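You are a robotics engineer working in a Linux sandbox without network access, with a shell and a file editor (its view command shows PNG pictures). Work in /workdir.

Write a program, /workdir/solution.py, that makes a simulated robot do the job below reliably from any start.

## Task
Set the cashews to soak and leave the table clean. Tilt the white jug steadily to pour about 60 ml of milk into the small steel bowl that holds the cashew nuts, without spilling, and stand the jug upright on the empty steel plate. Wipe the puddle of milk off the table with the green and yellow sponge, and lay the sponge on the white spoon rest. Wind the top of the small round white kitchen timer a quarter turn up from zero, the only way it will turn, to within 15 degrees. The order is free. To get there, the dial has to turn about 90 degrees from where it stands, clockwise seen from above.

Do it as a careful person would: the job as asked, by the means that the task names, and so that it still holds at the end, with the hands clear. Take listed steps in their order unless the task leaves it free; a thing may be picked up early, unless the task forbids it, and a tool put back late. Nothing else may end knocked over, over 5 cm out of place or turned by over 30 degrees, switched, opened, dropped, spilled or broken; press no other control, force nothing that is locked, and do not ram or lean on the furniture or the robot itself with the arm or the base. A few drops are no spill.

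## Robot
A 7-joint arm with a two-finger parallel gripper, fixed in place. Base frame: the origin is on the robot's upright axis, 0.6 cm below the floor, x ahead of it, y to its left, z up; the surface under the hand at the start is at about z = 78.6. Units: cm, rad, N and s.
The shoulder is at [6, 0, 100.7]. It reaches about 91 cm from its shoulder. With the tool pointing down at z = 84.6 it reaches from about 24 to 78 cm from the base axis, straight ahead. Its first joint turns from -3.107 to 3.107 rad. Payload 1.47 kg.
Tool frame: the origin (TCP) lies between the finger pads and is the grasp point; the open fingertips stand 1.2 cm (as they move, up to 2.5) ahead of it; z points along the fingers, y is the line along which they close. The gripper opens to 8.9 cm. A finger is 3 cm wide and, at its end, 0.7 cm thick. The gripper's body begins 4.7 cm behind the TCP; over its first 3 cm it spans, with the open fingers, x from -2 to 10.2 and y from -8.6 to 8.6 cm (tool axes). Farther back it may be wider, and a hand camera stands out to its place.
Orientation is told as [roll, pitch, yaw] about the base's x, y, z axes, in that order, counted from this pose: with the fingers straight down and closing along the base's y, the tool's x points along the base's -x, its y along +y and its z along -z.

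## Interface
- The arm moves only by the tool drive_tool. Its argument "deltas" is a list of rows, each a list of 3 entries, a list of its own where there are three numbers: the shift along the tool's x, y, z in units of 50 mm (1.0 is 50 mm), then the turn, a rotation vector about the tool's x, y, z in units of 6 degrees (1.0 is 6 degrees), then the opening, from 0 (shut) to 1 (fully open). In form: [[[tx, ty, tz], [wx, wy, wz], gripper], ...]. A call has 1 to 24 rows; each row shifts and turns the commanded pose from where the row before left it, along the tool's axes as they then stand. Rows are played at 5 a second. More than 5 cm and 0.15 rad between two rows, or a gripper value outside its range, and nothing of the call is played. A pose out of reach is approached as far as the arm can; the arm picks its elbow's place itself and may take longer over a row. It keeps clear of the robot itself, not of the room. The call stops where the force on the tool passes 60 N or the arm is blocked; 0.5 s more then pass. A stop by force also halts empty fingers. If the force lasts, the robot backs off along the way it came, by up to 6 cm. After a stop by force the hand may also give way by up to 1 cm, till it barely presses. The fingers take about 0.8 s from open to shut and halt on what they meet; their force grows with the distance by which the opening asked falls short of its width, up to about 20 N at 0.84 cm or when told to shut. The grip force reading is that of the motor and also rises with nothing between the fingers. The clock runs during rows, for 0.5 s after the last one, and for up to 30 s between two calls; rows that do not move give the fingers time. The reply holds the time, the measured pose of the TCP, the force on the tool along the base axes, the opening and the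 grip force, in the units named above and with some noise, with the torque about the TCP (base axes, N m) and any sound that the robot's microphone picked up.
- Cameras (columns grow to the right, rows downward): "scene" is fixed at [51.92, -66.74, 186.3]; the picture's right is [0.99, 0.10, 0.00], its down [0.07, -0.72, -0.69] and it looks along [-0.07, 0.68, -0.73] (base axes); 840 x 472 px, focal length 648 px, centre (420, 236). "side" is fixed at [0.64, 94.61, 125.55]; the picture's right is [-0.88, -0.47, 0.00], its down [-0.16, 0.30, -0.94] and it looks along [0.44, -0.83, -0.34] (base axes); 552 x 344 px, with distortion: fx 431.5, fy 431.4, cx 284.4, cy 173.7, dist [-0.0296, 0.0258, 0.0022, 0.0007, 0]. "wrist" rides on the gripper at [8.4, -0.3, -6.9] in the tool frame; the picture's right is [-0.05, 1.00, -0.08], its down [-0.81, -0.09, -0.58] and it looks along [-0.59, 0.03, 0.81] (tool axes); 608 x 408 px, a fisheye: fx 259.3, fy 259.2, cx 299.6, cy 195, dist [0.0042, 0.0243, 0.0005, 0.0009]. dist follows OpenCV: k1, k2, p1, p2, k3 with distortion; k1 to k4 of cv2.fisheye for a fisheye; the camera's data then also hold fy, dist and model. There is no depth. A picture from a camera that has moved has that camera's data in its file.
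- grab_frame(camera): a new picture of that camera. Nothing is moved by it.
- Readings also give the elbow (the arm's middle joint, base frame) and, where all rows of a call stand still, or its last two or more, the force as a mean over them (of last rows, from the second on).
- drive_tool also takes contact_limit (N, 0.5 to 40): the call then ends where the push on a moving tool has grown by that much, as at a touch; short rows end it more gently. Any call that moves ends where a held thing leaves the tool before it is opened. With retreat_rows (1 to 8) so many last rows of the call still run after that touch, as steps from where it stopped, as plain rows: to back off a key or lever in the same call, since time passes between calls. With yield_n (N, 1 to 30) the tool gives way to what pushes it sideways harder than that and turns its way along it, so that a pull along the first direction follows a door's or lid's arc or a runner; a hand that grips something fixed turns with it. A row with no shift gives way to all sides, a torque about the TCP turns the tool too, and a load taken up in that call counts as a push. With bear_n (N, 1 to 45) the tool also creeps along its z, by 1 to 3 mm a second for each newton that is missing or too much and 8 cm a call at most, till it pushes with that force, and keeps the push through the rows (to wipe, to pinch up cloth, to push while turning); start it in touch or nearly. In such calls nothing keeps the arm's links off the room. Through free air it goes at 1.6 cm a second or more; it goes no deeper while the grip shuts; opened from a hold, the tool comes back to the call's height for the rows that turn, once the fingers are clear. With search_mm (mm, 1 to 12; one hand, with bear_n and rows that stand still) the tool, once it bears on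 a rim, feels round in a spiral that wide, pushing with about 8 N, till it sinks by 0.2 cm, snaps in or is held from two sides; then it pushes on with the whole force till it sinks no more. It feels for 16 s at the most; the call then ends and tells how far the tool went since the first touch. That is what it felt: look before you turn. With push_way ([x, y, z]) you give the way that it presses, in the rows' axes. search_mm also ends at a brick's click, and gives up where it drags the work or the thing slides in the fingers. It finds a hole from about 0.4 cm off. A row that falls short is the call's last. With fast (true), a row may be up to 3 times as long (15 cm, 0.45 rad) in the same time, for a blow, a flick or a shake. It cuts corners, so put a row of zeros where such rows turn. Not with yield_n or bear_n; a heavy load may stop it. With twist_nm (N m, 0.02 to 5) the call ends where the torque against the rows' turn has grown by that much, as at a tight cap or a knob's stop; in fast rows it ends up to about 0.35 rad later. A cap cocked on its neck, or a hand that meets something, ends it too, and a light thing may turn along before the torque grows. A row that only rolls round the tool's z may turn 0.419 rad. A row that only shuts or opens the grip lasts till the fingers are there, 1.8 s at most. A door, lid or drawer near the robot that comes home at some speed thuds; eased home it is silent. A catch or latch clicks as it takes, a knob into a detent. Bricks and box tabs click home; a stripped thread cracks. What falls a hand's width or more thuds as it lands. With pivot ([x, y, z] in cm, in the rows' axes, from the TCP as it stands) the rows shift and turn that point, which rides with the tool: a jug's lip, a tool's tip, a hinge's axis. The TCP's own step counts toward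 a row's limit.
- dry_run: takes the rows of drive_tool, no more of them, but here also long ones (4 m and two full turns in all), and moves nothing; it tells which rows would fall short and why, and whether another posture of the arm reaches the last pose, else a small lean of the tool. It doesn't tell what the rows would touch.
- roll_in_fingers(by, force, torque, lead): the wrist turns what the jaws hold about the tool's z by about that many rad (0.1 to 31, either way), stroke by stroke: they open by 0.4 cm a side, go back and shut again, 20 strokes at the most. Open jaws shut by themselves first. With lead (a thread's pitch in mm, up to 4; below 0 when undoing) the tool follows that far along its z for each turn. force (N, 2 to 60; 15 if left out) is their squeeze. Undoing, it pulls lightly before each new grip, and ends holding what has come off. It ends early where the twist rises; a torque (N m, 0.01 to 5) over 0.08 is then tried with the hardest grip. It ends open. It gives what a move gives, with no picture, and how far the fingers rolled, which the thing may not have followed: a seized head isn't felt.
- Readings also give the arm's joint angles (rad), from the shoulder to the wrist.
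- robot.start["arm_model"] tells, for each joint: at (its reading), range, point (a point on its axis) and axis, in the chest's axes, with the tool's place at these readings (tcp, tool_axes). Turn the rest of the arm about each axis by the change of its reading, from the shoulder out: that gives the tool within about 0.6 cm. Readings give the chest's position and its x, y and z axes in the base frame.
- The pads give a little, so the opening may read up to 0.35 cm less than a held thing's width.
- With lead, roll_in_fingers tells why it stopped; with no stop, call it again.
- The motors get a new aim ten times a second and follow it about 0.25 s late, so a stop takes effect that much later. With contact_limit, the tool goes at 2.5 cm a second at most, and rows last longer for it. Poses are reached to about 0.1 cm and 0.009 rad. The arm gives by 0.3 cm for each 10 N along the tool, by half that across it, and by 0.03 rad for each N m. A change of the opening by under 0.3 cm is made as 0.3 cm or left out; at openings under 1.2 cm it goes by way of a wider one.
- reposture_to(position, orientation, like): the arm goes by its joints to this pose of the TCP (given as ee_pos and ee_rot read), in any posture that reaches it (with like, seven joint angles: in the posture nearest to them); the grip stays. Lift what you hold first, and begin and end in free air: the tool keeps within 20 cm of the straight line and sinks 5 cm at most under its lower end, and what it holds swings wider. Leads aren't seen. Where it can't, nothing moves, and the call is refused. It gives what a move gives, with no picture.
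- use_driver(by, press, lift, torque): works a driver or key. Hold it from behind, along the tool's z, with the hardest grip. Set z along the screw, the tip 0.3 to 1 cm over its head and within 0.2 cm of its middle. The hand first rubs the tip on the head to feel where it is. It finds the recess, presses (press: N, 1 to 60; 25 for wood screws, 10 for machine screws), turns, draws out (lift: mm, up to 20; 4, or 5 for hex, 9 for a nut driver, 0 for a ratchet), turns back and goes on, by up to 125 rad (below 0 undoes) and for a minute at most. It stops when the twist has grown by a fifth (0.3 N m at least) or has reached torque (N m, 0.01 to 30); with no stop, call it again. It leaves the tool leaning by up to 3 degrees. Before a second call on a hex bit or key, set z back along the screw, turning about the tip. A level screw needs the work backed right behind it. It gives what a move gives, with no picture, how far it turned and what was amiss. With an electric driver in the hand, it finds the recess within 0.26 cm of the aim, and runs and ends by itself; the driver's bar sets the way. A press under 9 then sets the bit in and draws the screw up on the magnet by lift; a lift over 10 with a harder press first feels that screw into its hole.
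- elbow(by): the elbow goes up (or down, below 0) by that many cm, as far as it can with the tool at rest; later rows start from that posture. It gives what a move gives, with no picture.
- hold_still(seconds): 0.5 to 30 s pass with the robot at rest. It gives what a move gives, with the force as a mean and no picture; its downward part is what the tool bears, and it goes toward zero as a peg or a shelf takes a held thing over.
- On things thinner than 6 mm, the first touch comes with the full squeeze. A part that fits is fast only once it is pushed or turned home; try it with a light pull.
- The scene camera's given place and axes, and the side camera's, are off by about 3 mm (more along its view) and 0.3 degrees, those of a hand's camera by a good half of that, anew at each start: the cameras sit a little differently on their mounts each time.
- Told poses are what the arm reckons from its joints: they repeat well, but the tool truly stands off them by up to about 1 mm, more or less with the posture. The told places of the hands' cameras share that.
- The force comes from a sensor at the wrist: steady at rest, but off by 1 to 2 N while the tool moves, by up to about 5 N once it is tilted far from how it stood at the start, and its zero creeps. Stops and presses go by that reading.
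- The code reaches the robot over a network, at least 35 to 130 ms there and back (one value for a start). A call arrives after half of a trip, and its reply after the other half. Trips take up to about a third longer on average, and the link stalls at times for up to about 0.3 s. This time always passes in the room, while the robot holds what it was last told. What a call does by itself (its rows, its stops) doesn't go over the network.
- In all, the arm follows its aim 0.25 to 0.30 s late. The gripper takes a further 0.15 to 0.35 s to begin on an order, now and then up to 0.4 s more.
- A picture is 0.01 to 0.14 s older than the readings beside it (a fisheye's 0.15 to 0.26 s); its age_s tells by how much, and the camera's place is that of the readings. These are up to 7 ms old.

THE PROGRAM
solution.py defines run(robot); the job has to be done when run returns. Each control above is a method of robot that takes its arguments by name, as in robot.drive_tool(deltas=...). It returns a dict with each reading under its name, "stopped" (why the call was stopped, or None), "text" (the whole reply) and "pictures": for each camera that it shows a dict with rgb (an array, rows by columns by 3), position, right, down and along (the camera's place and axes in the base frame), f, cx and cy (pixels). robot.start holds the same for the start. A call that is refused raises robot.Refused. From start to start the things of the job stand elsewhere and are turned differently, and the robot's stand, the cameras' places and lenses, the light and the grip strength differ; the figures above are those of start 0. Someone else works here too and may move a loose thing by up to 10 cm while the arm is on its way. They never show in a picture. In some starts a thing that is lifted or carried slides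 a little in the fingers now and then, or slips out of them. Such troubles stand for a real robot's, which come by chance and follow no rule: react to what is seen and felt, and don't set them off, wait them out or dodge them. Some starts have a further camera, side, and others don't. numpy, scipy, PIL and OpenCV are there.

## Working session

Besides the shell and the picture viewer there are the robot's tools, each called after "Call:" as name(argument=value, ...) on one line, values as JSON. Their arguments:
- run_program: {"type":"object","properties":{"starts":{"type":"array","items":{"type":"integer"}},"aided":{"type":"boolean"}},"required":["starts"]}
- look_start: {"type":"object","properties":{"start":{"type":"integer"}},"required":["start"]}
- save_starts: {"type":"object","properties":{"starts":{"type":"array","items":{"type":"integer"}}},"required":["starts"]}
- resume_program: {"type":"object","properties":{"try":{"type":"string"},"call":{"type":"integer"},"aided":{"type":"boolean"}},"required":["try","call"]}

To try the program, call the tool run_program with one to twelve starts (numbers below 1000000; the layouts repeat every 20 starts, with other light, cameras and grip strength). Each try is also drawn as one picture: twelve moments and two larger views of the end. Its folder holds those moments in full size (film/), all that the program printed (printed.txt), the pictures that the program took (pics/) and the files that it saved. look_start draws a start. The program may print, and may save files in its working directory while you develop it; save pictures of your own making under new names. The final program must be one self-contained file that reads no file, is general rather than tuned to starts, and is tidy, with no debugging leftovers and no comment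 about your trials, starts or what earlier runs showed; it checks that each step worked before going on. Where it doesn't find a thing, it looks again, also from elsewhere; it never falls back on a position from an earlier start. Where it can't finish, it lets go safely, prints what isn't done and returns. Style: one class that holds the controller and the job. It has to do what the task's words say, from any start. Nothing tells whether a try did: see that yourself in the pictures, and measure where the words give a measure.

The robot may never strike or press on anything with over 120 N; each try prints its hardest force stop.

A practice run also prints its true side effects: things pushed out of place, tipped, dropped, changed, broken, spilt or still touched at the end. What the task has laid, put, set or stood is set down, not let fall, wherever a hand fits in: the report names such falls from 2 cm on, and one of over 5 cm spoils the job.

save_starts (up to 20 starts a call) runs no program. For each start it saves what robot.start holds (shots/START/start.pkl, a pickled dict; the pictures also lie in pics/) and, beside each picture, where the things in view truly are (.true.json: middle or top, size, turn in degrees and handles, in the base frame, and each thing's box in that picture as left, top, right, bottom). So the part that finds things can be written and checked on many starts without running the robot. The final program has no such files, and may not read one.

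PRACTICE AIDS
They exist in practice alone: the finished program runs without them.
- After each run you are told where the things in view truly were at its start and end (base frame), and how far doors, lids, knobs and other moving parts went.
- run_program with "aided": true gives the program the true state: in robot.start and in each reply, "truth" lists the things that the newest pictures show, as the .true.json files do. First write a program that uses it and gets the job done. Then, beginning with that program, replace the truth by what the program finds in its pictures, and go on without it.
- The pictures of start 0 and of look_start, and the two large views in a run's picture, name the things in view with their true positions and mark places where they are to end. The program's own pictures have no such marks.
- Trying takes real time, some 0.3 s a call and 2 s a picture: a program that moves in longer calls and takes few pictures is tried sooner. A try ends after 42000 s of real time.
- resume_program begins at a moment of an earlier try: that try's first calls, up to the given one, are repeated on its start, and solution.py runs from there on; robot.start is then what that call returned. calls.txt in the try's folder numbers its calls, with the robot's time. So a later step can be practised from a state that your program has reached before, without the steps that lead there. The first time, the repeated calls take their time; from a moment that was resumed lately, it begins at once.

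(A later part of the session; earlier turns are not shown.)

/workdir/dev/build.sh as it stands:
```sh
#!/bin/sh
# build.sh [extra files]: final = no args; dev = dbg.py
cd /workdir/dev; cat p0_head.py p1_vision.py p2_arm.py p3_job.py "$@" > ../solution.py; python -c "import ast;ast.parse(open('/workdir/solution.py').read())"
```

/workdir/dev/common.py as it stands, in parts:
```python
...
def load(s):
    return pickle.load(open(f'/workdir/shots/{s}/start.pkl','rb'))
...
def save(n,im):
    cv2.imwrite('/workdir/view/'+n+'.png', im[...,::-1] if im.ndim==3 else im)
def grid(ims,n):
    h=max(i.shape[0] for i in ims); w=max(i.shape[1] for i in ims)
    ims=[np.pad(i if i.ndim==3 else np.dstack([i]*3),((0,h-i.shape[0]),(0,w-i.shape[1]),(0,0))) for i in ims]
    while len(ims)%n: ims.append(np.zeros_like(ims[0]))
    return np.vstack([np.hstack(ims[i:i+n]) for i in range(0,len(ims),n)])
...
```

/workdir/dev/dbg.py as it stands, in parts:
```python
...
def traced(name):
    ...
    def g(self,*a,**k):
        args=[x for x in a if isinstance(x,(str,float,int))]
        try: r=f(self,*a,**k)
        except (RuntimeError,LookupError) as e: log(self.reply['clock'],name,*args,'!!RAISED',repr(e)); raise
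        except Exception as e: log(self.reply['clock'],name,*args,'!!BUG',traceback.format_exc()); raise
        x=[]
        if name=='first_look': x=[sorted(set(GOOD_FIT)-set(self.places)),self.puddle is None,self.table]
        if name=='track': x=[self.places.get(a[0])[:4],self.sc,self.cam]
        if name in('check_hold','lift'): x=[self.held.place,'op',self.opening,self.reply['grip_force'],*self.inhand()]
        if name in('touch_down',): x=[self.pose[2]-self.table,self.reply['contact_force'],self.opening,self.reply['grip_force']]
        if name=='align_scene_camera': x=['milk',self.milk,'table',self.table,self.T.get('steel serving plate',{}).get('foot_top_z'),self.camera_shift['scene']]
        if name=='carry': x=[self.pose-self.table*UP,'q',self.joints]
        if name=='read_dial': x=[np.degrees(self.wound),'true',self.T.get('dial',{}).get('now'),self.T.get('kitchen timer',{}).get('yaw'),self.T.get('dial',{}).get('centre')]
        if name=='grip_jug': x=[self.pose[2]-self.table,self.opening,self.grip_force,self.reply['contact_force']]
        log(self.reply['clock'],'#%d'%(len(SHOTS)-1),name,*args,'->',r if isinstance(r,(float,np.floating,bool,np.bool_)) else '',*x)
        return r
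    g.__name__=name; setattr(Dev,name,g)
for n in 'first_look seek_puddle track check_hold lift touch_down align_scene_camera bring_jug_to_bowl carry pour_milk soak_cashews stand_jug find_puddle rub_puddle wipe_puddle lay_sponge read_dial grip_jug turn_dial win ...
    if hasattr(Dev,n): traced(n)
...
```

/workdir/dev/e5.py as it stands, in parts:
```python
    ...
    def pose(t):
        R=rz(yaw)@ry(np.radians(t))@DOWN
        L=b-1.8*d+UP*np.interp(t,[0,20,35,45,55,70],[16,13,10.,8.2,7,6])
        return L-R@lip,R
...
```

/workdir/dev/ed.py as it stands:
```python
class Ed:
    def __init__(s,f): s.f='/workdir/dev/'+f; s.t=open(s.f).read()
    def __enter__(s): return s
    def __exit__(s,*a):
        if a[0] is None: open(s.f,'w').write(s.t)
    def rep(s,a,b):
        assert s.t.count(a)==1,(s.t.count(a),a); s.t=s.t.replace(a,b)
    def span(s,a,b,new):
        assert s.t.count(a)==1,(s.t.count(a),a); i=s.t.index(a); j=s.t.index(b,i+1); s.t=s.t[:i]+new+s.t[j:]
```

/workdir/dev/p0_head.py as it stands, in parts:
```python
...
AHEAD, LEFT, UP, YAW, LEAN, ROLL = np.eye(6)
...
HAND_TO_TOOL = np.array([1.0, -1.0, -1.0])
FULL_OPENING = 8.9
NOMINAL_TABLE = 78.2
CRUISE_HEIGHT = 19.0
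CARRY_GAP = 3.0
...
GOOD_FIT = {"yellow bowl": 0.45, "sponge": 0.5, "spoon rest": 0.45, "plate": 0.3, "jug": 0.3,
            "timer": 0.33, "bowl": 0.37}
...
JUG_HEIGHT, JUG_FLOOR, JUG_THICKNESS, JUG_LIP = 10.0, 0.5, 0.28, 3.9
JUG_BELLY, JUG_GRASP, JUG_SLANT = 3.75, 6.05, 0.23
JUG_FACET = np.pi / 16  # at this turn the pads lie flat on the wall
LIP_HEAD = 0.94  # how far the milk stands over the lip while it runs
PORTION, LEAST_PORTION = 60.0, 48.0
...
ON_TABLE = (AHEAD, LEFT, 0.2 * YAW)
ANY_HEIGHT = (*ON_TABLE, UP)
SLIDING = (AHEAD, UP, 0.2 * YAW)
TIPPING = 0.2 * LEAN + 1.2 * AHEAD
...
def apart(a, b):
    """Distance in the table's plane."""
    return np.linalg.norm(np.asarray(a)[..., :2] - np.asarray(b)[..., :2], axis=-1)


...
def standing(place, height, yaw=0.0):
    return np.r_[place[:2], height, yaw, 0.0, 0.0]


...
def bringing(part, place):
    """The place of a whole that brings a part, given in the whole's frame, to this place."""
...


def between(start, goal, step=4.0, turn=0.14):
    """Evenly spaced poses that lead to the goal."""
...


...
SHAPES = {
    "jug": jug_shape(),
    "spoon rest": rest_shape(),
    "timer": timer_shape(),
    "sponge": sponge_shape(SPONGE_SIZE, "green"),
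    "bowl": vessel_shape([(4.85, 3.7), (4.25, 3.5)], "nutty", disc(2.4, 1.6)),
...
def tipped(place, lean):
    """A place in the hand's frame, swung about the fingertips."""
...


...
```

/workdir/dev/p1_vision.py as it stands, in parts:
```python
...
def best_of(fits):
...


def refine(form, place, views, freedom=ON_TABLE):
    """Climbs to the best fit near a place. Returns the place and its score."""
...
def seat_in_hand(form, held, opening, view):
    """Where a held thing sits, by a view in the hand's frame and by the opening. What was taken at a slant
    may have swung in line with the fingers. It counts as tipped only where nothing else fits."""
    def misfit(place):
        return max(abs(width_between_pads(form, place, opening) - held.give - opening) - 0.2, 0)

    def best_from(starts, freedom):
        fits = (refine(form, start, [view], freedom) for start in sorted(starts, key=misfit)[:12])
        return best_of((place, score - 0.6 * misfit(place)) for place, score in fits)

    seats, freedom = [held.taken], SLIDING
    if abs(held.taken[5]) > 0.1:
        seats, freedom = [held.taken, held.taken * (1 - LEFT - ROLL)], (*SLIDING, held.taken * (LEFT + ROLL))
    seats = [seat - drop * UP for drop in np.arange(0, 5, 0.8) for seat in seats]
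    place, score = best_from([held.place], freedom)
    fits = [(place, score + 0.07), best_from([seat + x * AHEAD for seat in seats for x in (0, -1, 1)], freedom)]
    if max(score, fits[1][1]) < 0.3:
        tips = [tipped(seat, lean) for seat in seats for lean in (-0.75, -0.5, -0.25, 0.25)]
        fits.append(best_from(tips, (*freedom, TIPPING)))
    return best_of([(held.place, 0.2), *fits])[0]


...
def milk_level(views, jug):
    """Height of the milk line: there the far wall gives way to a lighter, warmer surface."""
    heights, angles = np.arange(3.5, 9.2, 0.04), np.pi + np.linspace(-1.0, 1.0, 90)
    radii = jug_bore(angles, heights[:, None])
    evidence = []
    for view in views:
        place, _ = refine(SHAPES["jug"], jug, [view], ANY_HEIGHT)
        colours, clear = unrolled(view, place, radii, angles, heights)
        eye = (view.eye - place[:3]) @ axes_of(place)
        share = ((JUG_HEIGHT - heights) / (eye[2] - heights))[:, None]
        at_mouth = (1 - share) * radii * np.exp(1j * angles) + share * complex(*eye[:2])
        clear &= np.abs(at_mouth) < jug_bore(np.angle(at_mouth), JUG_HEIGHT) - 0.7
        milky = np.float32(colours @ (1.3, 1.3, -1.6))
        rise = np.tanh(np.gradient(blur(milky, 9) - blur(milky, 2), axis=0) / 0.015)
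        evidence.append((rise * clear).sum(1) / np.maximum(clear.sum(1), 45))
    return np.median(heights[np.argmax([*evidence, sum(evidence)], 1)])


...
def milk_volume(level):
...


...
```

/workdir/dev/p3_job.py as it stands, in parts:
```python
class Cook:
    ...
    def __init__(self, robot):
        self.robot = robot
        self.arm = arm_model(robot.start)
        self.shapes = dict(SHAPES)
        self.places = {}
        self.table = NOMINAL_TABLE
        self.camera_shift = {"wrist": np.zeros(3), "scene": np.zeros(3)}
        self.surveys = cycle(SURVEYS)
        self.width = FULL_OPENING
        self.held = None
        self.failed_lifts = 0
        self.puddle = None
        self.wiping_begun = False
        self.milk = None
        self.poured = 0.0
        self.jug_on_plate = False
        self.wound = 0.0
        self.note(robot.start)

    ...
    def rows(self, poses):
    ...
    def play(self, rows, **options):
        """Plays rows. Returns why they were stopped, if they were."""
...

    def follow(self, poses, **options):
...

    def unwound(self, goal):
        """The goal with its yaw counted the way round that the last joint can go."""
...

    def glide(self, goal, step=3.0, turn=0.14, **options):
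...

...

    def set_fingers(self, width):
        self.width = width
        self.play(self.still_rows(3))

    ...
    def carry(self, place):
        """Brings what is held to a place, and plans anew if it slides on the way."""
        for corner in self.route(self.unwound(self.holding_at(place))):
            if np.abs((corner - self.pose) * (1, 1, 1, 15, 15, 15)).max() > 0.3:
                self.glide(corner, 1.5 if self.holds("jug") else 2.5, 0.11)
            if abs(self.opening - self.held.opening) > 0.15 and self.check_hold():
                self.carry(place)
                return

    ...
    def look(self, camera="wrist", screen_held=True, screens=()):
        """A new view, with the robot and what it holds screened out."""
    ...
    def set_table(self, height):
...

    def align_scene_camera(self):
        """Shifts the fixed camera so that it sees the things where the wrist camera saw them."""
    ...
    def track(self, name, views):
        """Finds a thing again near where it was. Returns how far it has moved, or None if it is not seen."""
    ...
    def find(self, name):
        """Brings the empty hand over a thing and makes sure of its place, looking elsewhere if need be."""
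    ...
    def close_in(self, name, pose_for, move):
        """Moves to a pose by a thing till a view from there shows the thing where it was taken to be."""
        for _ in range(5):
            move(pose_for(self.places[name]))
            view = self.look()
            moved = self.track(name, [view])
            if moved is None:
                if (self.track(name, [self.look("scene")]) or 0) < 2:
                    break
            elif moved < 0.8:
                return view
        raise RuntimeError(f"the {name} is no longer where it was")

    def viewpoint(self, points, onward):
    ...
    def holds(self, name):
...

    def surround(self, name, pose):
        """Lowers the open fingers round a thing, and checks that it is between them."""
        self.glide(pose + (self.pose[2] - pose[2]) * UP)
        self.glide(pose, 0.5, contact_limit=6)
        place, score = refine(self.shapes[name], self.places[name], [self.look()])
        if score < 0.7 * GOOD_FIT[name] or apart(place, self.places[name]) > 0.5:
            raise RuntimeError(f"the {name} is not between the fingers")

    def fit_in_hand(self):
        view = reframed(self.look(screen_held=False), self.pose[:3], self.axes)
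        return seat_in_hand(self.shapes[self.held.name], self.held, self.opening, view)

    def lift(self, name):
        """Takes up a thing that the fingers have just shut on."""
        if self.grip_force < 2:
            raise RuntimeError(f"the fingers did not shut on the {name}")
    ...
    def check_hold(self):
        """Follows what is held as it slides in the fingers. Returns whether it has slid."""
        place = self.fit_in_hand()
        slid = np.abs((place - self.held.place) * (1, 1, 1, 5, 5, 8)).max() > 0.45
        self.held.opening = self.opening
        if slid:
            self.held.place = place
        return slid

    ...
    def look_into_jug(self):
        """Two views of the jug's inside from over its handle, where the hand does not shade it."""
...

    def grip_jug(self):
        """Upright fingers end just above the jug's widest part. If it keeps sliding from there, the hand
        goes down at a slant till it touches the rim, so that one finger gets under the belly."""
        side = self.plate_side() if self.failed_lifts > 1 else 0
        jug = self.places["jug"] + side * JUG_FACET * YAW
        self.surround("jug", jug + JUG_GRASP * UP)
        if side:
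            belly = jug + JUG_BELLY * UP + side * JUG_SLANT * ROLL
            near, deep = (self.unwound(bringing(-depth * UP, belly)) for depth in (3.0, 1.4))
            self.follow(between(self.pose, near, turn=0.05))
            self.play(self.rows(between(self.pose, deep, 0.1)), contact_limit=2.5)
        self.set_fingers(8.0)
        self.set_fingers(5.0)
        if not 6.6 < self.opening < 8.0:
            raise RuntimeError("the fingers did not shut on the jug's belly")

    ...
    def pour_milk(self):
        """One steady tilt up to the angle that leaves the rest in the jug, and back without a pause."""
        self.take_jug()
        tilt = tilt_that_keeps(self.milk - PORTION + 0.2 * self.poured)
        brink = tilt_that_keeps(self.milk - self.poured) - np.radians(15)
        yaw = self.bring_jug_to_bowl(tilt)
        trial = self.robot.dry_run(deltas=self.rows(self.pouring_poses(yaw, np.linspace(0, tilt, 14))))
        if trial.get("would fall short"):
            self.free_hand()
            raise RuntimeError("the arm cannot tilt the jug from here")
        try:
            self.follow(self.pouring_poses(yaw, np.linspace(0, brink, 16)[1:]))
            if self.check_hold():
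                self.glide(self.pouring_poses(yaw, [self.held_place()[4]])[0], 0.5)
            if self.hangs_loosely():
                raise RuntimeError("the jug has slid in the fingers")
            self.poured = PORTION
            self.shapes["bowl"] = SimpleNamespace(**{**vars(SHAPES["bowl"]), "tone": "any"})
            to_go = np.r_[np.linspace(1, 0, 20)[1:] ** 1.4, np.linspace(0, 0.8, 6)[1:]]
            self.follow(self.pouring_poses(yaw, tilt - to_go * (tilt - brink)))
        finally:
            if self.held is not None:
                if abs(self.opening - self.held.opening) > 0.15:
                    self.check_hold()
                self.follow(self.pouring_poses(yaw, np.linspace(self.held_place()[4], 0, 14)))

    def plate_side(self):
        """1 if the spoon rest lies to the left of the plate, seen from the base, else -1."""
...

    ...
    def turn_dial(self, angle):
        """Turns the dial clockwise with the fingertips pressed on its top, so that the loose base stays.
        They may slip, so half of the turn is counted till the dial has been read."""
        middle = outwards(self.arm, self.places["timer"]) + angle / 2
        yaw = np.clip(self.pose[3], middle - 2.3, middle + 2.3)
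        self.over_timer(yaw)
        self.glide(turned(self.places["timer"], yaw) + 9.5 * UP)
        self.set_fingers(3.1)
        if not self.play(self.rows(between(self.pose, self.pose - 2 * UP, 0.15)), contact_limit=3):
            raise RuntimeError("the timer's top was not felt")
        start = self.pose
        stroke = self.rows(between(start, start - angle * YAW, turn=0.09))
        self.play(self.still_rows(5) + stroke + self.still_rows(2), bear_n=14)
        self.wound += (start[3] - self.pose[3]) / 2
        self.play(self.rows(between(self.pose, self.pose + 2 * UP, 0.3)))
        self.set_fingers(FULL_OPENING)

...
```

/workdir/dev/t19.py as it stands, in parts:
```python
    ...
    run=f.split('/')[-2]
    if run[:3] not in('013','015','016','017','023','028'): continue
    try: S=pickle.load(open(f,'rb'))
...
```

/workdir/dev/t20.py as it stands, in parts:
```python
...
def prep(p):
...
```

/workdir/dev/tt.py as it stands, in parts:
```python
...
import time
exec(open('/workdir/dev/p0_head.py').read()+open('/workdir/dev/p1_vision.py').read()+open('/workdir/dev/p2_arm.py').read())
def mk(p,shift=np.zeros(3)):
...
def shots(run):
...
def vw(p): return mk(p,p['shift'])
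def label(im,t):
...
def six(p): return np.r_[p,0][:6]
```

```bash
cd /workdir/runs; for d in 028_* 023_*; do echo $d $(grep -hE 'by weight|poured' $d/printed.txt | tr '\n' ';'); done; cat ../dev/x6.py; for d in 015_* 016_* 017_* 029_*; do echo -n "${d}: $(grep -hoE '[0-9]+ ml' $d/printed.txt | tr '\n' ' '); "; done; echo; for d in 017_* 028_* 029_*; do echo $d $(grep -E 'first_look' $d/log.txt | head -1| awk '{print $NF}') $(grep align_scene $d/log.txt | cut -d'>' -f2); done
```

```text
028_start52 by weight 51 ml;poured 61 ml;
028_start60 by weight 97 ml;poured 62 ml;
028_start61 by weight 41 ml;poured 62 ml;
028_start63 by weight 64 ml;poured 64 ml;
028_start66 by weight 43 ml;poured 65 ml;
028_start69 by weight 71 ml;poured 56 ml;
028_start70 by weight 61 ml;
028_start76
028_start77 by weight 60 ml;poured 55 ml;
028_start78 by weight 81 ml;soak_cashews: only 41 ml have been poured;by weight 49 ml;poured 65 ml;
028_start79 by weight 50 ml;poured 49 ml;
028_start80 super().pour_milk(); print('by weight %.0f ml'%((self.weigh()-self.w0)/.0101));
023_start69
023_start70 by weight 50 ml;poured 55 ml;

class Dev(Dev):
    def weigh(self,n=10):
        F=[]
        for i in range(n):
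            self.play([[[0,.02*(-1)**i,0],[0,0,0],self.width/FULL_OPENING]]+self.still_rows(2)); self.note(self.robot.hold_still(seconds=.6)); F.append(self.reply['mean force'][2])
        log('  weight %.3f +- %.3f'%(np.mean(F),np.std(F)/n**.5)); return np.mean(F)
    def bring_jug_to_bowl(self,t):
        y=super().bring_jug_to_bowl(t); self.w0=self.weigh(); return y
    def pour_milk(self):
        super().pour_milk(); print('by weight %.0f ml'%((self.weigh()-self.w0)/.0101))
015_start50: 65 ml ; 015_start52: 63 ml ; 016_start55: 60 ml ; 016_start56: 57 ml ; 016_start57: 62 ml ; 016_start58: ; 016_start59: 61 ml ; 016_start60: 53 ml ; 016_start61: ; 016_start62: 62 ml ; 016_start63: ; 016_start64: 61 ml ; 016_start65: 61 ml ; 016_start66: ; 017_start58: 63 ml ; 017_start61: 57 ml ; 017_start63: 50 ml 74 ml ; 017_start66: 57 ml ; 017_start67: 91 ml ; 017_start68: 59 ml ; 017_start69: ; 017_start70: 58 ml ; 017_start71: 58 ml ; 017_start73: 62 ml ; 017_start74: 63 ml ; 017_start75: 62 ml ; 029_start70: 51 ml ; 029_start76: 42 ml 56 ml ; 029_start77: 60 ml ; 029_start78: 53 ml ; 029_start79: 52 ml ; 029_start80: 40 ml 65 ml ; 
017_start58 76.96 milk 210.41 table 77.28 [77.1, 79.5] [0.44, 0.2, 0.0]
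017_start61 78.8 milk 212.27 table 78.96 [78.9, 81.3] [-0.36, 1.14, 0.0]
017_start63 78.88 milk 211.34 table 78.88 [78.9, 81.3] [0.54, 0.0, 0.0]
017_start66 76.96 milk 210.41 table 77.04 [77.1, 79.5] [-0.2, -0.04, 0.0]
017_start67 77.12 milk 210.41 table 77.2 [77.1, 79.5] [-0.3, 0.98, 0.0]
017_start68 77.12 milk 213.18 table 77.2 [77.4, 79.8] [1.34, 1.14, 0.0]
017_start69 77.2 milk 210.41 table 77.52 [77.4, 79.8] [-1.04, 0.44, 0.0]
017_start70 78.28 milk 209.48 table 78.4 [78.4, 80.8] [-0.24, -0.04, 0.0]
017_start71 77.72 milk 209.48 table 77.76 [77.7, 80.1] [0.36, 0.24, 0.0]
017_start73 78.24 milk 209.48 table 78.32 [78.2, 80.6] [0.7, -0.24, 0.0]
017_start74 77.64 milk 209.48 table 77.72 [77.7, 80.1] [0.32, -0.06, 0.0]
017_start75 78.28 milk 208.54 table 78.52 [78.4, 80.8] [-1.22, 0.0, 0.0]
028_start52 77.8 milk 212.27 table 77.88 [77.9, 80.3] [1.18, -0.08, 0.0]
028_start60 78.44 milk 209.48 table 78.72 [78.6, 81.0] [0.1, 0.32, 0.0]
028_start61 78.88 milk 211.34 table 78.96 [78.9, 81.3] [-0.34, 1.06, 0.0]
028_start63 78.84 milk 211.34 table 78.88 [78.9, 81.3] [0.56, 0.06, 0.0]
028_start66 76.96 milk 210.41 table 77.04 [77.1, 79.5] [-0.2, -0.04, 0.0]
028_start69 77.16 milk 210.41 table 77.44 [77.4, 79.8] [-1.06, 0.52, 0.0]
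028_start70 78.24 milk 210.41 table 78.4 [78.4, 80.8] [-0.24, 0.04, 0.0]
028_start76 78.76 milk 212.27 table 78.88 [78.8, 81.1] [0.9, 1.68, 0.0]
028_start77 78.48 milk 215.0 table 78.32 [78.6, 80.9] [-0.78, 0.46, 0.0]
028_start78 77.12 milk 211.34 table 77.2 [77.1, 79.5] [-1.1, 0.66, 0.0]
028_start79 78.48 milk 208.54 table 78.84 [78.9, 81.2] [0.1, 0.24, 0.0]
028_start80 78.28 milk 210.41 table 78.68 [78.6, 81.0] [0.2, 0.36, 0.0]
029_start70 78.28 milk 211.34 table 78.44 [78.4, 80.8] [-0.28, 0.04, 0.0]
029_start76 78.68 milk 212.27 table 78.84 [78.8, 81.1] [0.94, 1.76, 0.0]
029_start77 78.52 milk 215.0 table 78.24 [78.6, 80.9] [-0.84, 0.5, 0.0]
029_start78 77.16 milk 211.34 table 77.16 [77.1, 79.5] [-1.08, 0.66, 0.0]
029_start79 78.48 milk 209.48 table 78.48 [78.9, 81.2] [0.2, 0.44, 0.0]
029_start80 78.28 milk 210.41 table 78.64 [78.6, 81.0] [0.24, 0.36, 0.0]
```

```bash
cd /workdir/dev; sed -i "s/'023','028')/'029')/" t19.py; cp held.pkl held28.pkl; python t19.py | head -1; cat > t22.py <<'E'
from t20 import *
R=[]
for i,(run,p) in enumerate(D):
    if p['held']['name']!='jug' or p['opening']<6.3: continue
    v,n,pts,own,taken,guess=prep(p)
    a=seat_in_hand(SHAPES[n],SimpleNamespace(name=n,place=taken,taken=taken,give=.13),p['opening'],v)
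    d=pts[1]-pts[0]; tl=np.arctan2(d[2],d[0])-np.arctan2(1.3,5.3)
    b,s=best_of(refine(SHAPES[n],tipped(a,l),[v],(*SLIDING,TIPPING)) for l in (0,-.08))
    tz=pts[0][2]-5*np.cos(tl)-1.83*np.sin(tl)
    R.append((p['opening'],np.degrees(tl),np.degrees(b[4]),tz,a[2],b[2]))
    if p['opening']<7.12: print(run,p['tag'],np.round(R[-1],2).tolist(),round(s,2))
R=np.array(R); r=R[R[:,0]>=7.12]; print(len(r),(r[:,2]-r[:,1]).mean(),(r[:,2]-r[:,1]).std(),(r[:,4]-r[:,3]).mean(),(r[:,4]-r[:,3]).std(),r[:,1].mean(),r[:,1].std())
E
python t22.py; cat t17.py
```

```text
305
013_start52 33 [7.01, 0.25, 0.0, -6.67, -6.58, -6.58] 0.5
013_start53 13 [7.08, 1.13, 0.46, -6.55, -6.54, -6.58] 0.7
013_start53 15 [7.08, 0.98, 0.0, -6.54, -6.58, -6.56] 0.5
015_start52 14 [7.07, 1.31, 0.0, -6.59, -6.38, -6.65] 0.59
015_start52 16 [7.07, -0.18, 0.46, -6.45, -6.66, -6.7] 0.6
015_start52 18 [7.07, 0.91, 0.46, -6.57, -6.66, -6.68] 0.6
015_start52 19 [6.85, -0.22, 0.0, -7.14, -7.38, -7.08] 0.55
015_start52 21 [6.85, 0.02, -0.92, -7.21, -7.38, -7.32] 0.46
016_start60 30 [7.04, -1.72, -1.38, -6.75, -6.7, -6.58] 0.57
016_start60 32 [7.04, -0.87, -2.29, -6.85, -6.7, -6.46] 0.47
016_start65 16 [7.03, -0.19, 0.0, -6.7, -6.7, -6.44] 0.46
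017_start70 15 [7.0, -0.54, -0.92, -6.72, -6.66, -6.86] 0.56
017_start70 16 [6.83, -2.45, -3.21, -7.16, -7.26, -7.28] 0.68
017_start70 18 [6.83, -2.42, -3.21, -7.18, -7.18, -7.22] 0.69
017_start74 15 [7.0, -0.86, -1.38, -6.74, -6.93, -6.77] 0.63
017_start74 17 [7.0, -1.02, -0.46, -6.73, -6.45, -6.61] 0.72
029_start70 15 [7.04, -1.08, -0.8, -6.57, -6.84, -6.74] 0.49
029_start70 17 [7.04, -1.04, 0.11, -6.6, -6.6, -6.6] 0.62
029_start76 11 [6.98, -0.89, -1.26, -6.86, -6.79, -6.87] 0.52
029_start76 13 [6.79, -4.23, -4.47, -7.33, -7.35, -7.33] 0.68
029_start76 14 [6.79, -4.23, -4.47, -7.34, -7.35, -7.35] 0.67
029_start76 16 [6.79, -3.34, -2.75, -7.43, -7.29, -7.27] 0.6
029_start76 18 [6.67, -6.45, -4.93, -7.59, -7.67, -7.51] 0.67
029_start76 19 [6.51, -5.46, -5.39, -8.14, -7.99, -7.93] 0.71
029_start76 20 [6.51, -5.46, -5.39, -8.15, -7.99, -7.95] 0.71
029_start76 21 [6.51, -6.3, -5.39, -8.1, -8.03, -7.95] 0.63
029_start80 12 [7.08, -0.88, -0.8, -6.52, -6.44, -6.63] 0.57
029_start80 13 [7.08, -0.39, -0.34, -6.57, -6.44, -6.43] 0.59
029_start80 15 [7.08, -1.21, -0.8, -6.54, -6.48, -6.68] 0.6
029_start80 17 [7.08, -1.11, -0.34, -6.56, -6.48, -6.43] 0.72
125 -0.2902172735676509 0.8876625422480396 0.022437457724919823 0.12994946908086485 0.5097863389743531 0.5089598822792352
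from tt import *
out=[]
for f in sorted(glob.glob('/workdir/runs/017*/shots.pkl')):
    S=pickle.load(open(f,'rb'))
    ks=[p for p in S if 'look_into_jug' in p['by'] and p.get('model')=='fisheye']
    prs=[(a,b) for a,b in zip(ks,ks[1:]) if 'close_in' in a['by'] and 'close_in' not in b['by']]
    for i,(a,b) in enumerate(prs):
        if i==0 or 'take_jug' not in a['by']: out.append((f.split('/')[-2],i,a,b))
pickle.dump(out,open('/workdir/view/levels.pkl','wb'))
ims=[]
for r,i,a,b in out:
    V=[vw({**p,'rgb':cv2.imdecode(p['rgb'],1)}) for p in (a,b)]; j=b['places']['jug']
    L=[milk_level(v,j) for v in (V,V[:1],V[1:])]; print(r,i,np.round(L,2),round(milk_volume(L[0])),'z',round(j[2]-b['truth']['milk jug']['foot_top_z'][0],2))
    if i: ims+= [label(v.rgb[90:340,175:425],'%s %.2f'%(r[-2:],l)) for v,l in zip(V,L[1:])]
save('a',grid(ims,6))
```

```bash
cd /workdir/dev; cat > t23.py <<'E'
from tt import *
out=[]
for f in sorted(glob.glob('/workdir/runs/017*/shots.pkl')+glob.glob('/workdir/runs/02[89]*/shots.pkl')):
    S=pickle.load(open(f,'rb'))
    ks=[p for p in S if 'look_into_jug' in p['by'] and p.get('model')=='fisheye']
    prs=[(a,b) for a,b in zip(ks,ks[1:]) if 'close_in' in a['by'] and 'close_in' not in b['by']]
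    for i,(a,b) in enumerate(prs):
        if i==0 or 'take_jug' not in a['by']: out.append((f.split('/')[-2],i,a,b))
pickle.dump(out,open('/workdir/view/levels.pkl','wb'))
ims=[]
for r,i,a,b in out:
    V=[vw({**p,'rgb':cv2.imdecode(p['rgb'],1)}) for p in (a,b)]; j=six(b['places']['jug']); z=b['truth']['milk jug']['foot_top_z'][0]
    j[2]=z; j=refine(SHAPES['jug'],j,V)[0]
    L=[milk_level(v,j) for v in (V,V[:1],V[1:])]
    dz=[refine(SHAPES['jug'],j,[v],ANY_HEIGHT)[0][2]-z for v in V]
    A=ANY_HEIGHT; import tt; tt.ANY_HEIGHT=ON_TABLE
    M=[milk_level(v,j) for v in (V,V[:1],V[1:])]; tt.ANY_HEIGHT=A
    print(r,i,np.round(L,2),round(milk_volume(L[0])),'dz',np.round(dz,2),'fixed',np.round(M,2),round(milk_volume(M[0])))
    if i and r[:3]!='017' and r[-2:]>='76': ims+= [label(v.rgb[90:340,175:425],'%s %.2f'%(r[1:3]+'/'+r[-2:],l)) for v,l in zip(V,L[1:])]
save('a',grid(ims,6))
E
python t23.py | awk '{if($2==0)a=a"\n"$0; else b=b"\n"$0} END{print a; print b}'
```

```text
017_start58 0 [7.34 7.34 7.38] 210 dz [0.24 0.16] fixed [7.46 7.46 7.46] 213
017_start61 0 [7.42 7.42 7.38] 212 dz [0.04 0.08] fixed [7.42 7.42 7.42] 212
017_start63 0 [7.38 7.34 7.38] 211 dz [ 0.   -0.04] fixed [7.38 7.34 7.38] 211
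017_start66 0 [7.34 7.34 7.34] 210 dz [-0.08 -0.04] fixed [7.34 7.34 7.34] 210
017_start67 0 [7.34 7.34 7.34] 210 dz [0.12 0.16] fixed [7.42 7.42 7.42] 212
017_start68 0 [7.5  7.58 7.38] 214 dz [-0.36 -0.16] fixed [7.34 7.38 7.3 ] 210
017_start69 0 [7.34 7.34 7.34] 210 dz [0.16 0.08] fixed [7.38 7.38 7.38] 211
017_start70 0 [7.3 7.3 7.3] 209 dz [0.08 0.  ] fixed [7.34 7.34 7.3 ] 210
017_start71 0 [7.26 7.3  7.22] 209 dz [0.08 0.08] fixed [7.3 7.3 7.3] 209
017_start73 0 [7.3  7.3  7.22] 209 dz [0.12 0.12] fixed [7.34 7.34 7.34] 210
017_start74 0 [7.3  7.34 7.3 ] 209 dz [0.04 0.04] fixed [7.3  7.3  7.34] 209
017_start75 0 [7.22 7.22 7.22] 208 dz [0.12 0.12] fixed [7.3  7.26 7.3 ] 209
028_start52 0 [7.42 7.42 7.42] 212 dz [ 0.   -0.04] fixed [7.42 7.42 7.42] 212
028_start60 0 [7.3  7.34 7.3 ] 209 dz [0.12 0.12] fixed [7.38 7.38 7.38] 211
028_start61 0 [7.42 7.42 7.42] 212 dz [0.04 0.08] fixed [7.46 7.42 7.46] 213
028_start63 0 [7.38 7.38 7.38] 211 dz [-0.04 -0.04] fixed [7.34 7.34 7.34] 210
028_start66 0 [7.34 7.34 7.38] 210 dz [-0.04 -0.04] fixed [7.34 7.34 7.38] 210
028_start69 0 [7.34 7.38 7.34] 210 dz [0.08 0.12] fixed [7.38 7.42 7.38] 211
028_start70 0 [7.34 7.38 7.3 ] 210 dz [0.04 0.  ] fixed [7.34 7.34 7.3 ] 210
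028_start76 0 [7.42 7.42 7.38] 212 dz [0.08 0.08] fixed [7.42 7.42 7.42] 212
028_start77 0 [7.54 7.58 7.54] 215 dz [-0.36 -0.36] fixed [7.3  7.34 7.26] 209
028_start78 0 [7.38 7.38 7.38] 211 dz [0.12 0.12] fixed [7.42 7.42 7.42] 212
028_start79 0 [7.42 7.54 7.34] 212 dz [-0.44 -0.08] fixed [7.26 7.22 7.3 ] 209
028_start80 0 [7.34 7.34 7.34] 210 dz [0.08 0.04] fixed [7.38 7.38 7.38] 211
029_start70 0 [7.38 7.38 7.42] 211 dz [ 0.   -0.04] fixed [7.38 7.38 7.34] 211
029_start76 0 [7.42 7.42 7.42] 212 dz [0.04 0.  ] fixed [7.42 7.42 7.42] 212
029_start77 0 [7.54 7.54 7.46] 215 dz [-0.36 -0.32] fixed [7.26 7.26 7.26] 209
029_start78 0 [7.38 7.38 7.38] 211 dz [0.08 0.04] fixed [7.42 7.38 7.42] 212
029_start79 0 [7.3  7.26 7.3 ] 209 dz [-0.04 -0.04] fixed [7.26 7.26 7.3 ] 209
029_start80 0 [7.34 7.34 7.34] 210 dz [0.04 0.04] fixed [7.34 7.38 7.34] 210

017_start58 1 [5.06 4.98 5.14] 148 dz [0.16 0.12] fixed [5.14 5.06 5.26] 150
017_start61 1 [5.3  5.5  5.14] 155 dz [0.08 0.04] fixed [5.34 5.54 5.18] 157
017_start63 1 [5.5  5.58 5.46] 162 dz [-0.04  0.  ] fixed [5.5  5.62 5.46] 162
017_start63 3 [4.7  4.66 4.74] 136 dz [ 0.   -0.04] fixed [4.7  4.66 4.74] 136
017_start66 1 [5.26 5.38 5.02] 154 dz [-0.12 -0.12] fixed [5.22 5.34 4.98] 153
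017_start67 1 [4.9  5.22 4.9 ] 142 dz [0.12 0.12] fixed [4.94 5.34 4.94] 144
017_start68 1 [5.26 5.5  5.22] 154 dz [0. 0.] fixed [5.26 5.5  5.22] 154
017_start70 1 [5.18 5.22 5.18] 152 dz [-0.08 -0.04] fixed [5.18 5.18 5.18] 152
017_start71 1 [5.22 5.34 5.1 ] 153 dz [0.   0.04] fixed [5.1  5.34 5.1 ] 149
017_start73 1 [5.06 5.02 5.1 ] 148 dz [0.04 0.  ] fixed [5.1 5.1 5.1] 149
017_start74 1 [4.98 5.06 4.98] 145 dz [0. 0.] fixed [4.98 5.06 4.98] 145
017_start75 1 [5.02 4.98 5.02] 146 dz [0. 0.] fixed [5.02 4.98 5.02] 146
028_start52 1 [5.18 5.18 5.18] 152 dz [-0.04 -0.12] fixed [5.14 5.14 5.14] 150
028_start60 1 [5.06 5.02 5.1 ] 148 dz [0.08 0.08] fixed [5.1  5.06 5.14] 149
028_start61 1 [5.1  5.14 5.02] 149 dz [0.08 0.08] fixed [5.14 5.18 5.06] 150
028_start63 1 [5.1  5.02 5.14] 149 dz [-0.04 -0.08] fixed [5.06 5.02 5.1 ] 148
028_start66 1 [4.98 5.02 4.98] 145 dz [-0.08 -0.08] fixed [4.94 4.98 4.94] 144
028_start69 2 [5.26 5.34 5.14] 154 dz [0.12 0.08] fixed [5.3  5.38 5.22] 155
028_start77 2 [5.46 5.5  5.38] 160 dz [0. 0.] fixed [5.46 5.5  5.38] 160
028_start78 1 [5.74 5.74 5.78] 169 dz [0.12 0.08] fixed [5.78 5.78 5.78] 170
028_start78 3 [5.02 5.14 4.9 ] 146 dz [0.12 0.04] fixed [5.1  5.18 4.94] 149
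028_start79 1 [5.42 5.42 5.02] 159 dz [-0.08 -0.12] fixed [5.38 5.38 4.98] 158
029_start70 1 [5.46 5.46 5.46] 160 dz [-0.04 -0.08] fixed [5.42 5.46 5.42] 159
029_start76 2 [5.78 5.74 5.82] 170 dz [0.04 0.  ] fixed [5.82 5.78 5.82] 171
029_start76 5 [5.34 5.46 5.26] 157 dz [ 0.   -0.04] fixed [5.3  5.46 5.18] 155
029_start77 2 [5.3  5.26 5.34] 155 dz [0. 0.] fixed [5.3  5.26 5.34] 155
029_start78 1 [5.38 5.34 5.38] 158 dz [0.04 0.04] fixed [5.42 5.42 5.42] 159
029_start79 1 [5.38 5.42 5.06] 158 dz [-0.12 -0.08] fixed [5.26 5.38 5.02] 154
029_start80 1 [5.78 5.78 5.3 ] 170 dz [ 0.   -0.04] fixed [5.78 5.78 5.3 ] 170
029_start80 3 [4.98 4.98 4.98] 145 dz [ 0.   -0.04] fixed [4.98 4.98 4.94] 145
```

View /workdir/view/a.png

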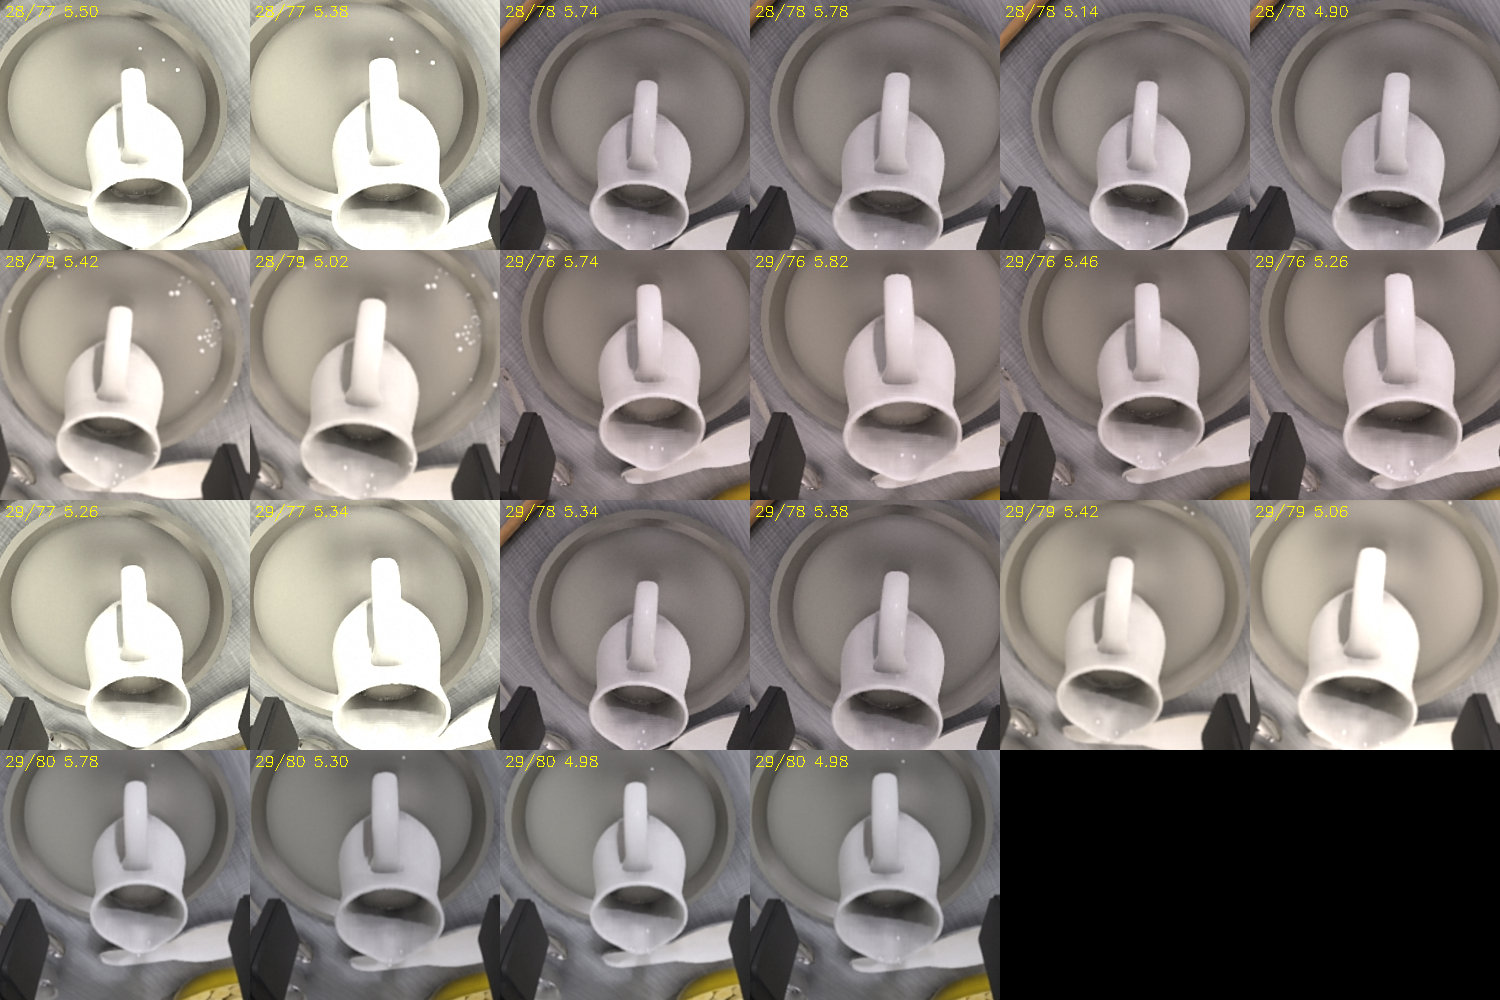

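```bash
cd /workdir/dev
python - <<'E'
from ed import Ed
with Ed('p0_head.py') as e:
    e.rep('JUG_BELLY, JUG_GRASP, JUG_SLANT = 3.75, 6.05, 0.23','JUG_BELLY, JUG_GRASP, JUG_SLANT = 3.75, 6.0, 0.23')
    e.rep('FULL_OPENING = 8.9\n','FULL_OPENING = 8.9\nPALM_DEPTH = 4.65\n')
    e.rep('LIP_HEAD = 0.94','LIP_HEAD = 0.98')
with Ed('p1_vision.py') as e:
    e.rep('''    return best_of([(held.place, 0.2), *fits])[0]
''','''    place, _ = best_of([(held.place, 0.2), *fits])
    if abs(opening - held.opening) > OPENING_PLAY:
        place, _ = best_from([place, tipped(place, -0.08)], (*freedom, TIPPING))
    return place
''')
    e.rep('It counts as tipped only where nothing else fits.','It is sought far tipped only where nothing else fits.')
    e.rep('place, _ = refine(SHAPES["jug"], jug, [view], ANY_HEIGHT)','place, _ = refine(SHAPES["jug"], jug, [view])')
with Ed('p0_head.py') as e:
    e.rep('PALM_DEPTH = 4.65\n','OPENING_PLAY = 0.11  # a greater change of the opening tells of a slide\nPALM_DEPTH = 4.65\n')
with Ed('p3_job.py') as e:
    e.rep('''        self.failed_lifts = 0
''','''        self.failed_lifts = 0
        self.doubted = np.zeros(6)
''')
    e.rep('''    def set_fingers(self, width):''','''    def feel_down(self, depth):
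        """Lowers the hand slowly till it touches something."""
        if not self.play(self.rows(between(self.pose, self.pose - depth * UP, 0.12)), contact_limit=3):
            raise RuntimeError("nothing was felt under the hand")

    def set_fingers(self, width):''')
    e.rep('''            if abs(self.opening - self.held.opening) > 0.15 and self.check_hold():''','''            if self.grip_has_changed() and self.check_hold():''')
    e.rep('''                if abs(self.opening - self.held.opening) > 0.15:
''','''                if self.grip_has_changed():
''')
    e.span('''            moved = self.track(name, [view])
            if moved is None:''','''        raise RuntimeError(f"the {name} is no longer''','''            moved = self.track(name, [view])
            if moved is None:
                moved = self.track(name, [self.look("scene")])
            if moved is None:
                break
            if moved < 0.8:
                return view
''')
    e.span('''    def surround(self, name, pose):''','''    def fit_in_hand''','''    def surround(self, name, pose):
        """Lowers the open fingers round a thing, and checks that it is between them.
        A thing that is found in the same place again is not doubted twice."""
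        self.glide(pose + (self.pose[2] - pose[2]) * UP)
        self.glide(pose, 0.5, contact_limit=6)
        known = self.places[name]
        place, score = refine(self.shapes[name], known, [self.look()])
        if (score < 0.6 * GOOD_FIT[name] or apart(place, known) > 0.8) and apart(known, self.doubted) > 0.6:
            self.doubted = known
            raise RuntimeError(f"the {name} is not between the fingers")

    def grip_has_changed(self):
        return abs(self.opening - self.held.opening) > OPENING_PLAY

''')
    e.rep('''        slid = np.abs((place - self.held.place) * (1, 1, 1, 5, 5, 8)).max() > 0.45
        self.held.opening = self.opening
        if slid:
            self.held.place = place
''','''        slid = self.grip_has_changed() or np.abs((place - self.held.place) * (1, 1, 1, 5, 5, 8)).max() > 0.55
        if slid:
            self.held.place, self.held.opening = place, self.opening
''')
    e.span('''    def grip_jug(self):''','''        self.jug_on_plate = False
        try:''','''    def feel_jug(self):
        """Lowers the open hand over the jug till it touches the rim. Returns the height of the jug's foot."""
        self.surround("jug", self.places["jug"] + (JUG_HEIGHT - PALM_DEPTH + 1.1) * UP)
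        self.feel_down(2.3)
        foot = self.pose[2] + PALM_DEPTH - JUG_HEIGHT
        self.follow([standing(self.pose, foot + JUG_GRASP, self.pose[3])])
        return foot

    def grip_jug(self):
        """Upright fingers end just above the jug's widest part. If it keeps sliding from there, the hand
        goes down at a slant till it touches the rim, so that one finger gets under the belly."""
        side = self.plate_side() if self.failed_lifts > 1 else 0
        jug = self.places["jug"] + side * JUG_FACET * YAW
        self.glide(jug + JUG_GRASP * UP)
        if side:
            belly = jug + JUG_BELLY * UP + side * JUG_SLANT * ROLL
            near, deep = (self.unwound(bringing(-depth * UP, belly)) for depth in (3.0, 1.4))
            self.follow(between(self.pose, near, turn=0.05))
            self.play(self.rows(between(self.pose, deep, 0.1)), contact_limit=2.5)
        self.set_fingers(8.0)
        self.set_fingers(5.0)
        if not 6.6 < self.opening < 8.0:
            raise RuntimeError("the fingers did not shut on the jug's belly")

    def take_jug(self):
        if self.holds("jug"):
            return
        self.find("jug")
        views = self.look_into_jug()
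        self.places["jug"][2] = self.feel_jug()
        self.places["jug"], _ = refine(self.shapes["jug"], self.places["jug"], views)
        if self.milk is None:
            self.set_table(self.places["jug"][2])
            self.milk = milk_volume(milk_level(views, self.places["jug"]))
            self.align_scene_camera()
        self.grip_jug()
''')
    e.rep('''        if not self.play(self.rows(between(self.pose, self.pose - 2 * UP, 0.15)), contact_limit=3):
            raise RuntimeError("the timer's top was not felt")
''','''        self.feel_down(2.0)
''')
with Ed('dbg.py') as e:
    e.rep("        if name=='grip_jug'","        if name=='feel_down': x=[self.pose[2]-self.table,self.reply['contact_force'],'true',self.pose[2]-self.T.get('steel serving plate',{}).get('foot_top_z',[0])[0]]\n        if name=='grip_jug'")
    e.rep("read_dial grip_jug","read_dial feel_down grip_jug")
E
grep -n "abs(centre\[2\] - place\[2\])\|self.table + 0.2" p3_job.py
```

```text
252:            if other != name and not self.holds(other) and abs(centre[2] - place[2]) < 0.2:
296:        if known[2] > self.table + 0.2:
```

```bash
cd /workdir/dev; sed -i 's/PALM_DEPTH + 1.1) \* UP/PALM_DEPTH + 1.3) * UP/; s/self.feel_down(2.3)/self.feel_down(2.5)/' p3_job.py; ./build.sh dbg.py
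```

```text
(no output)
```

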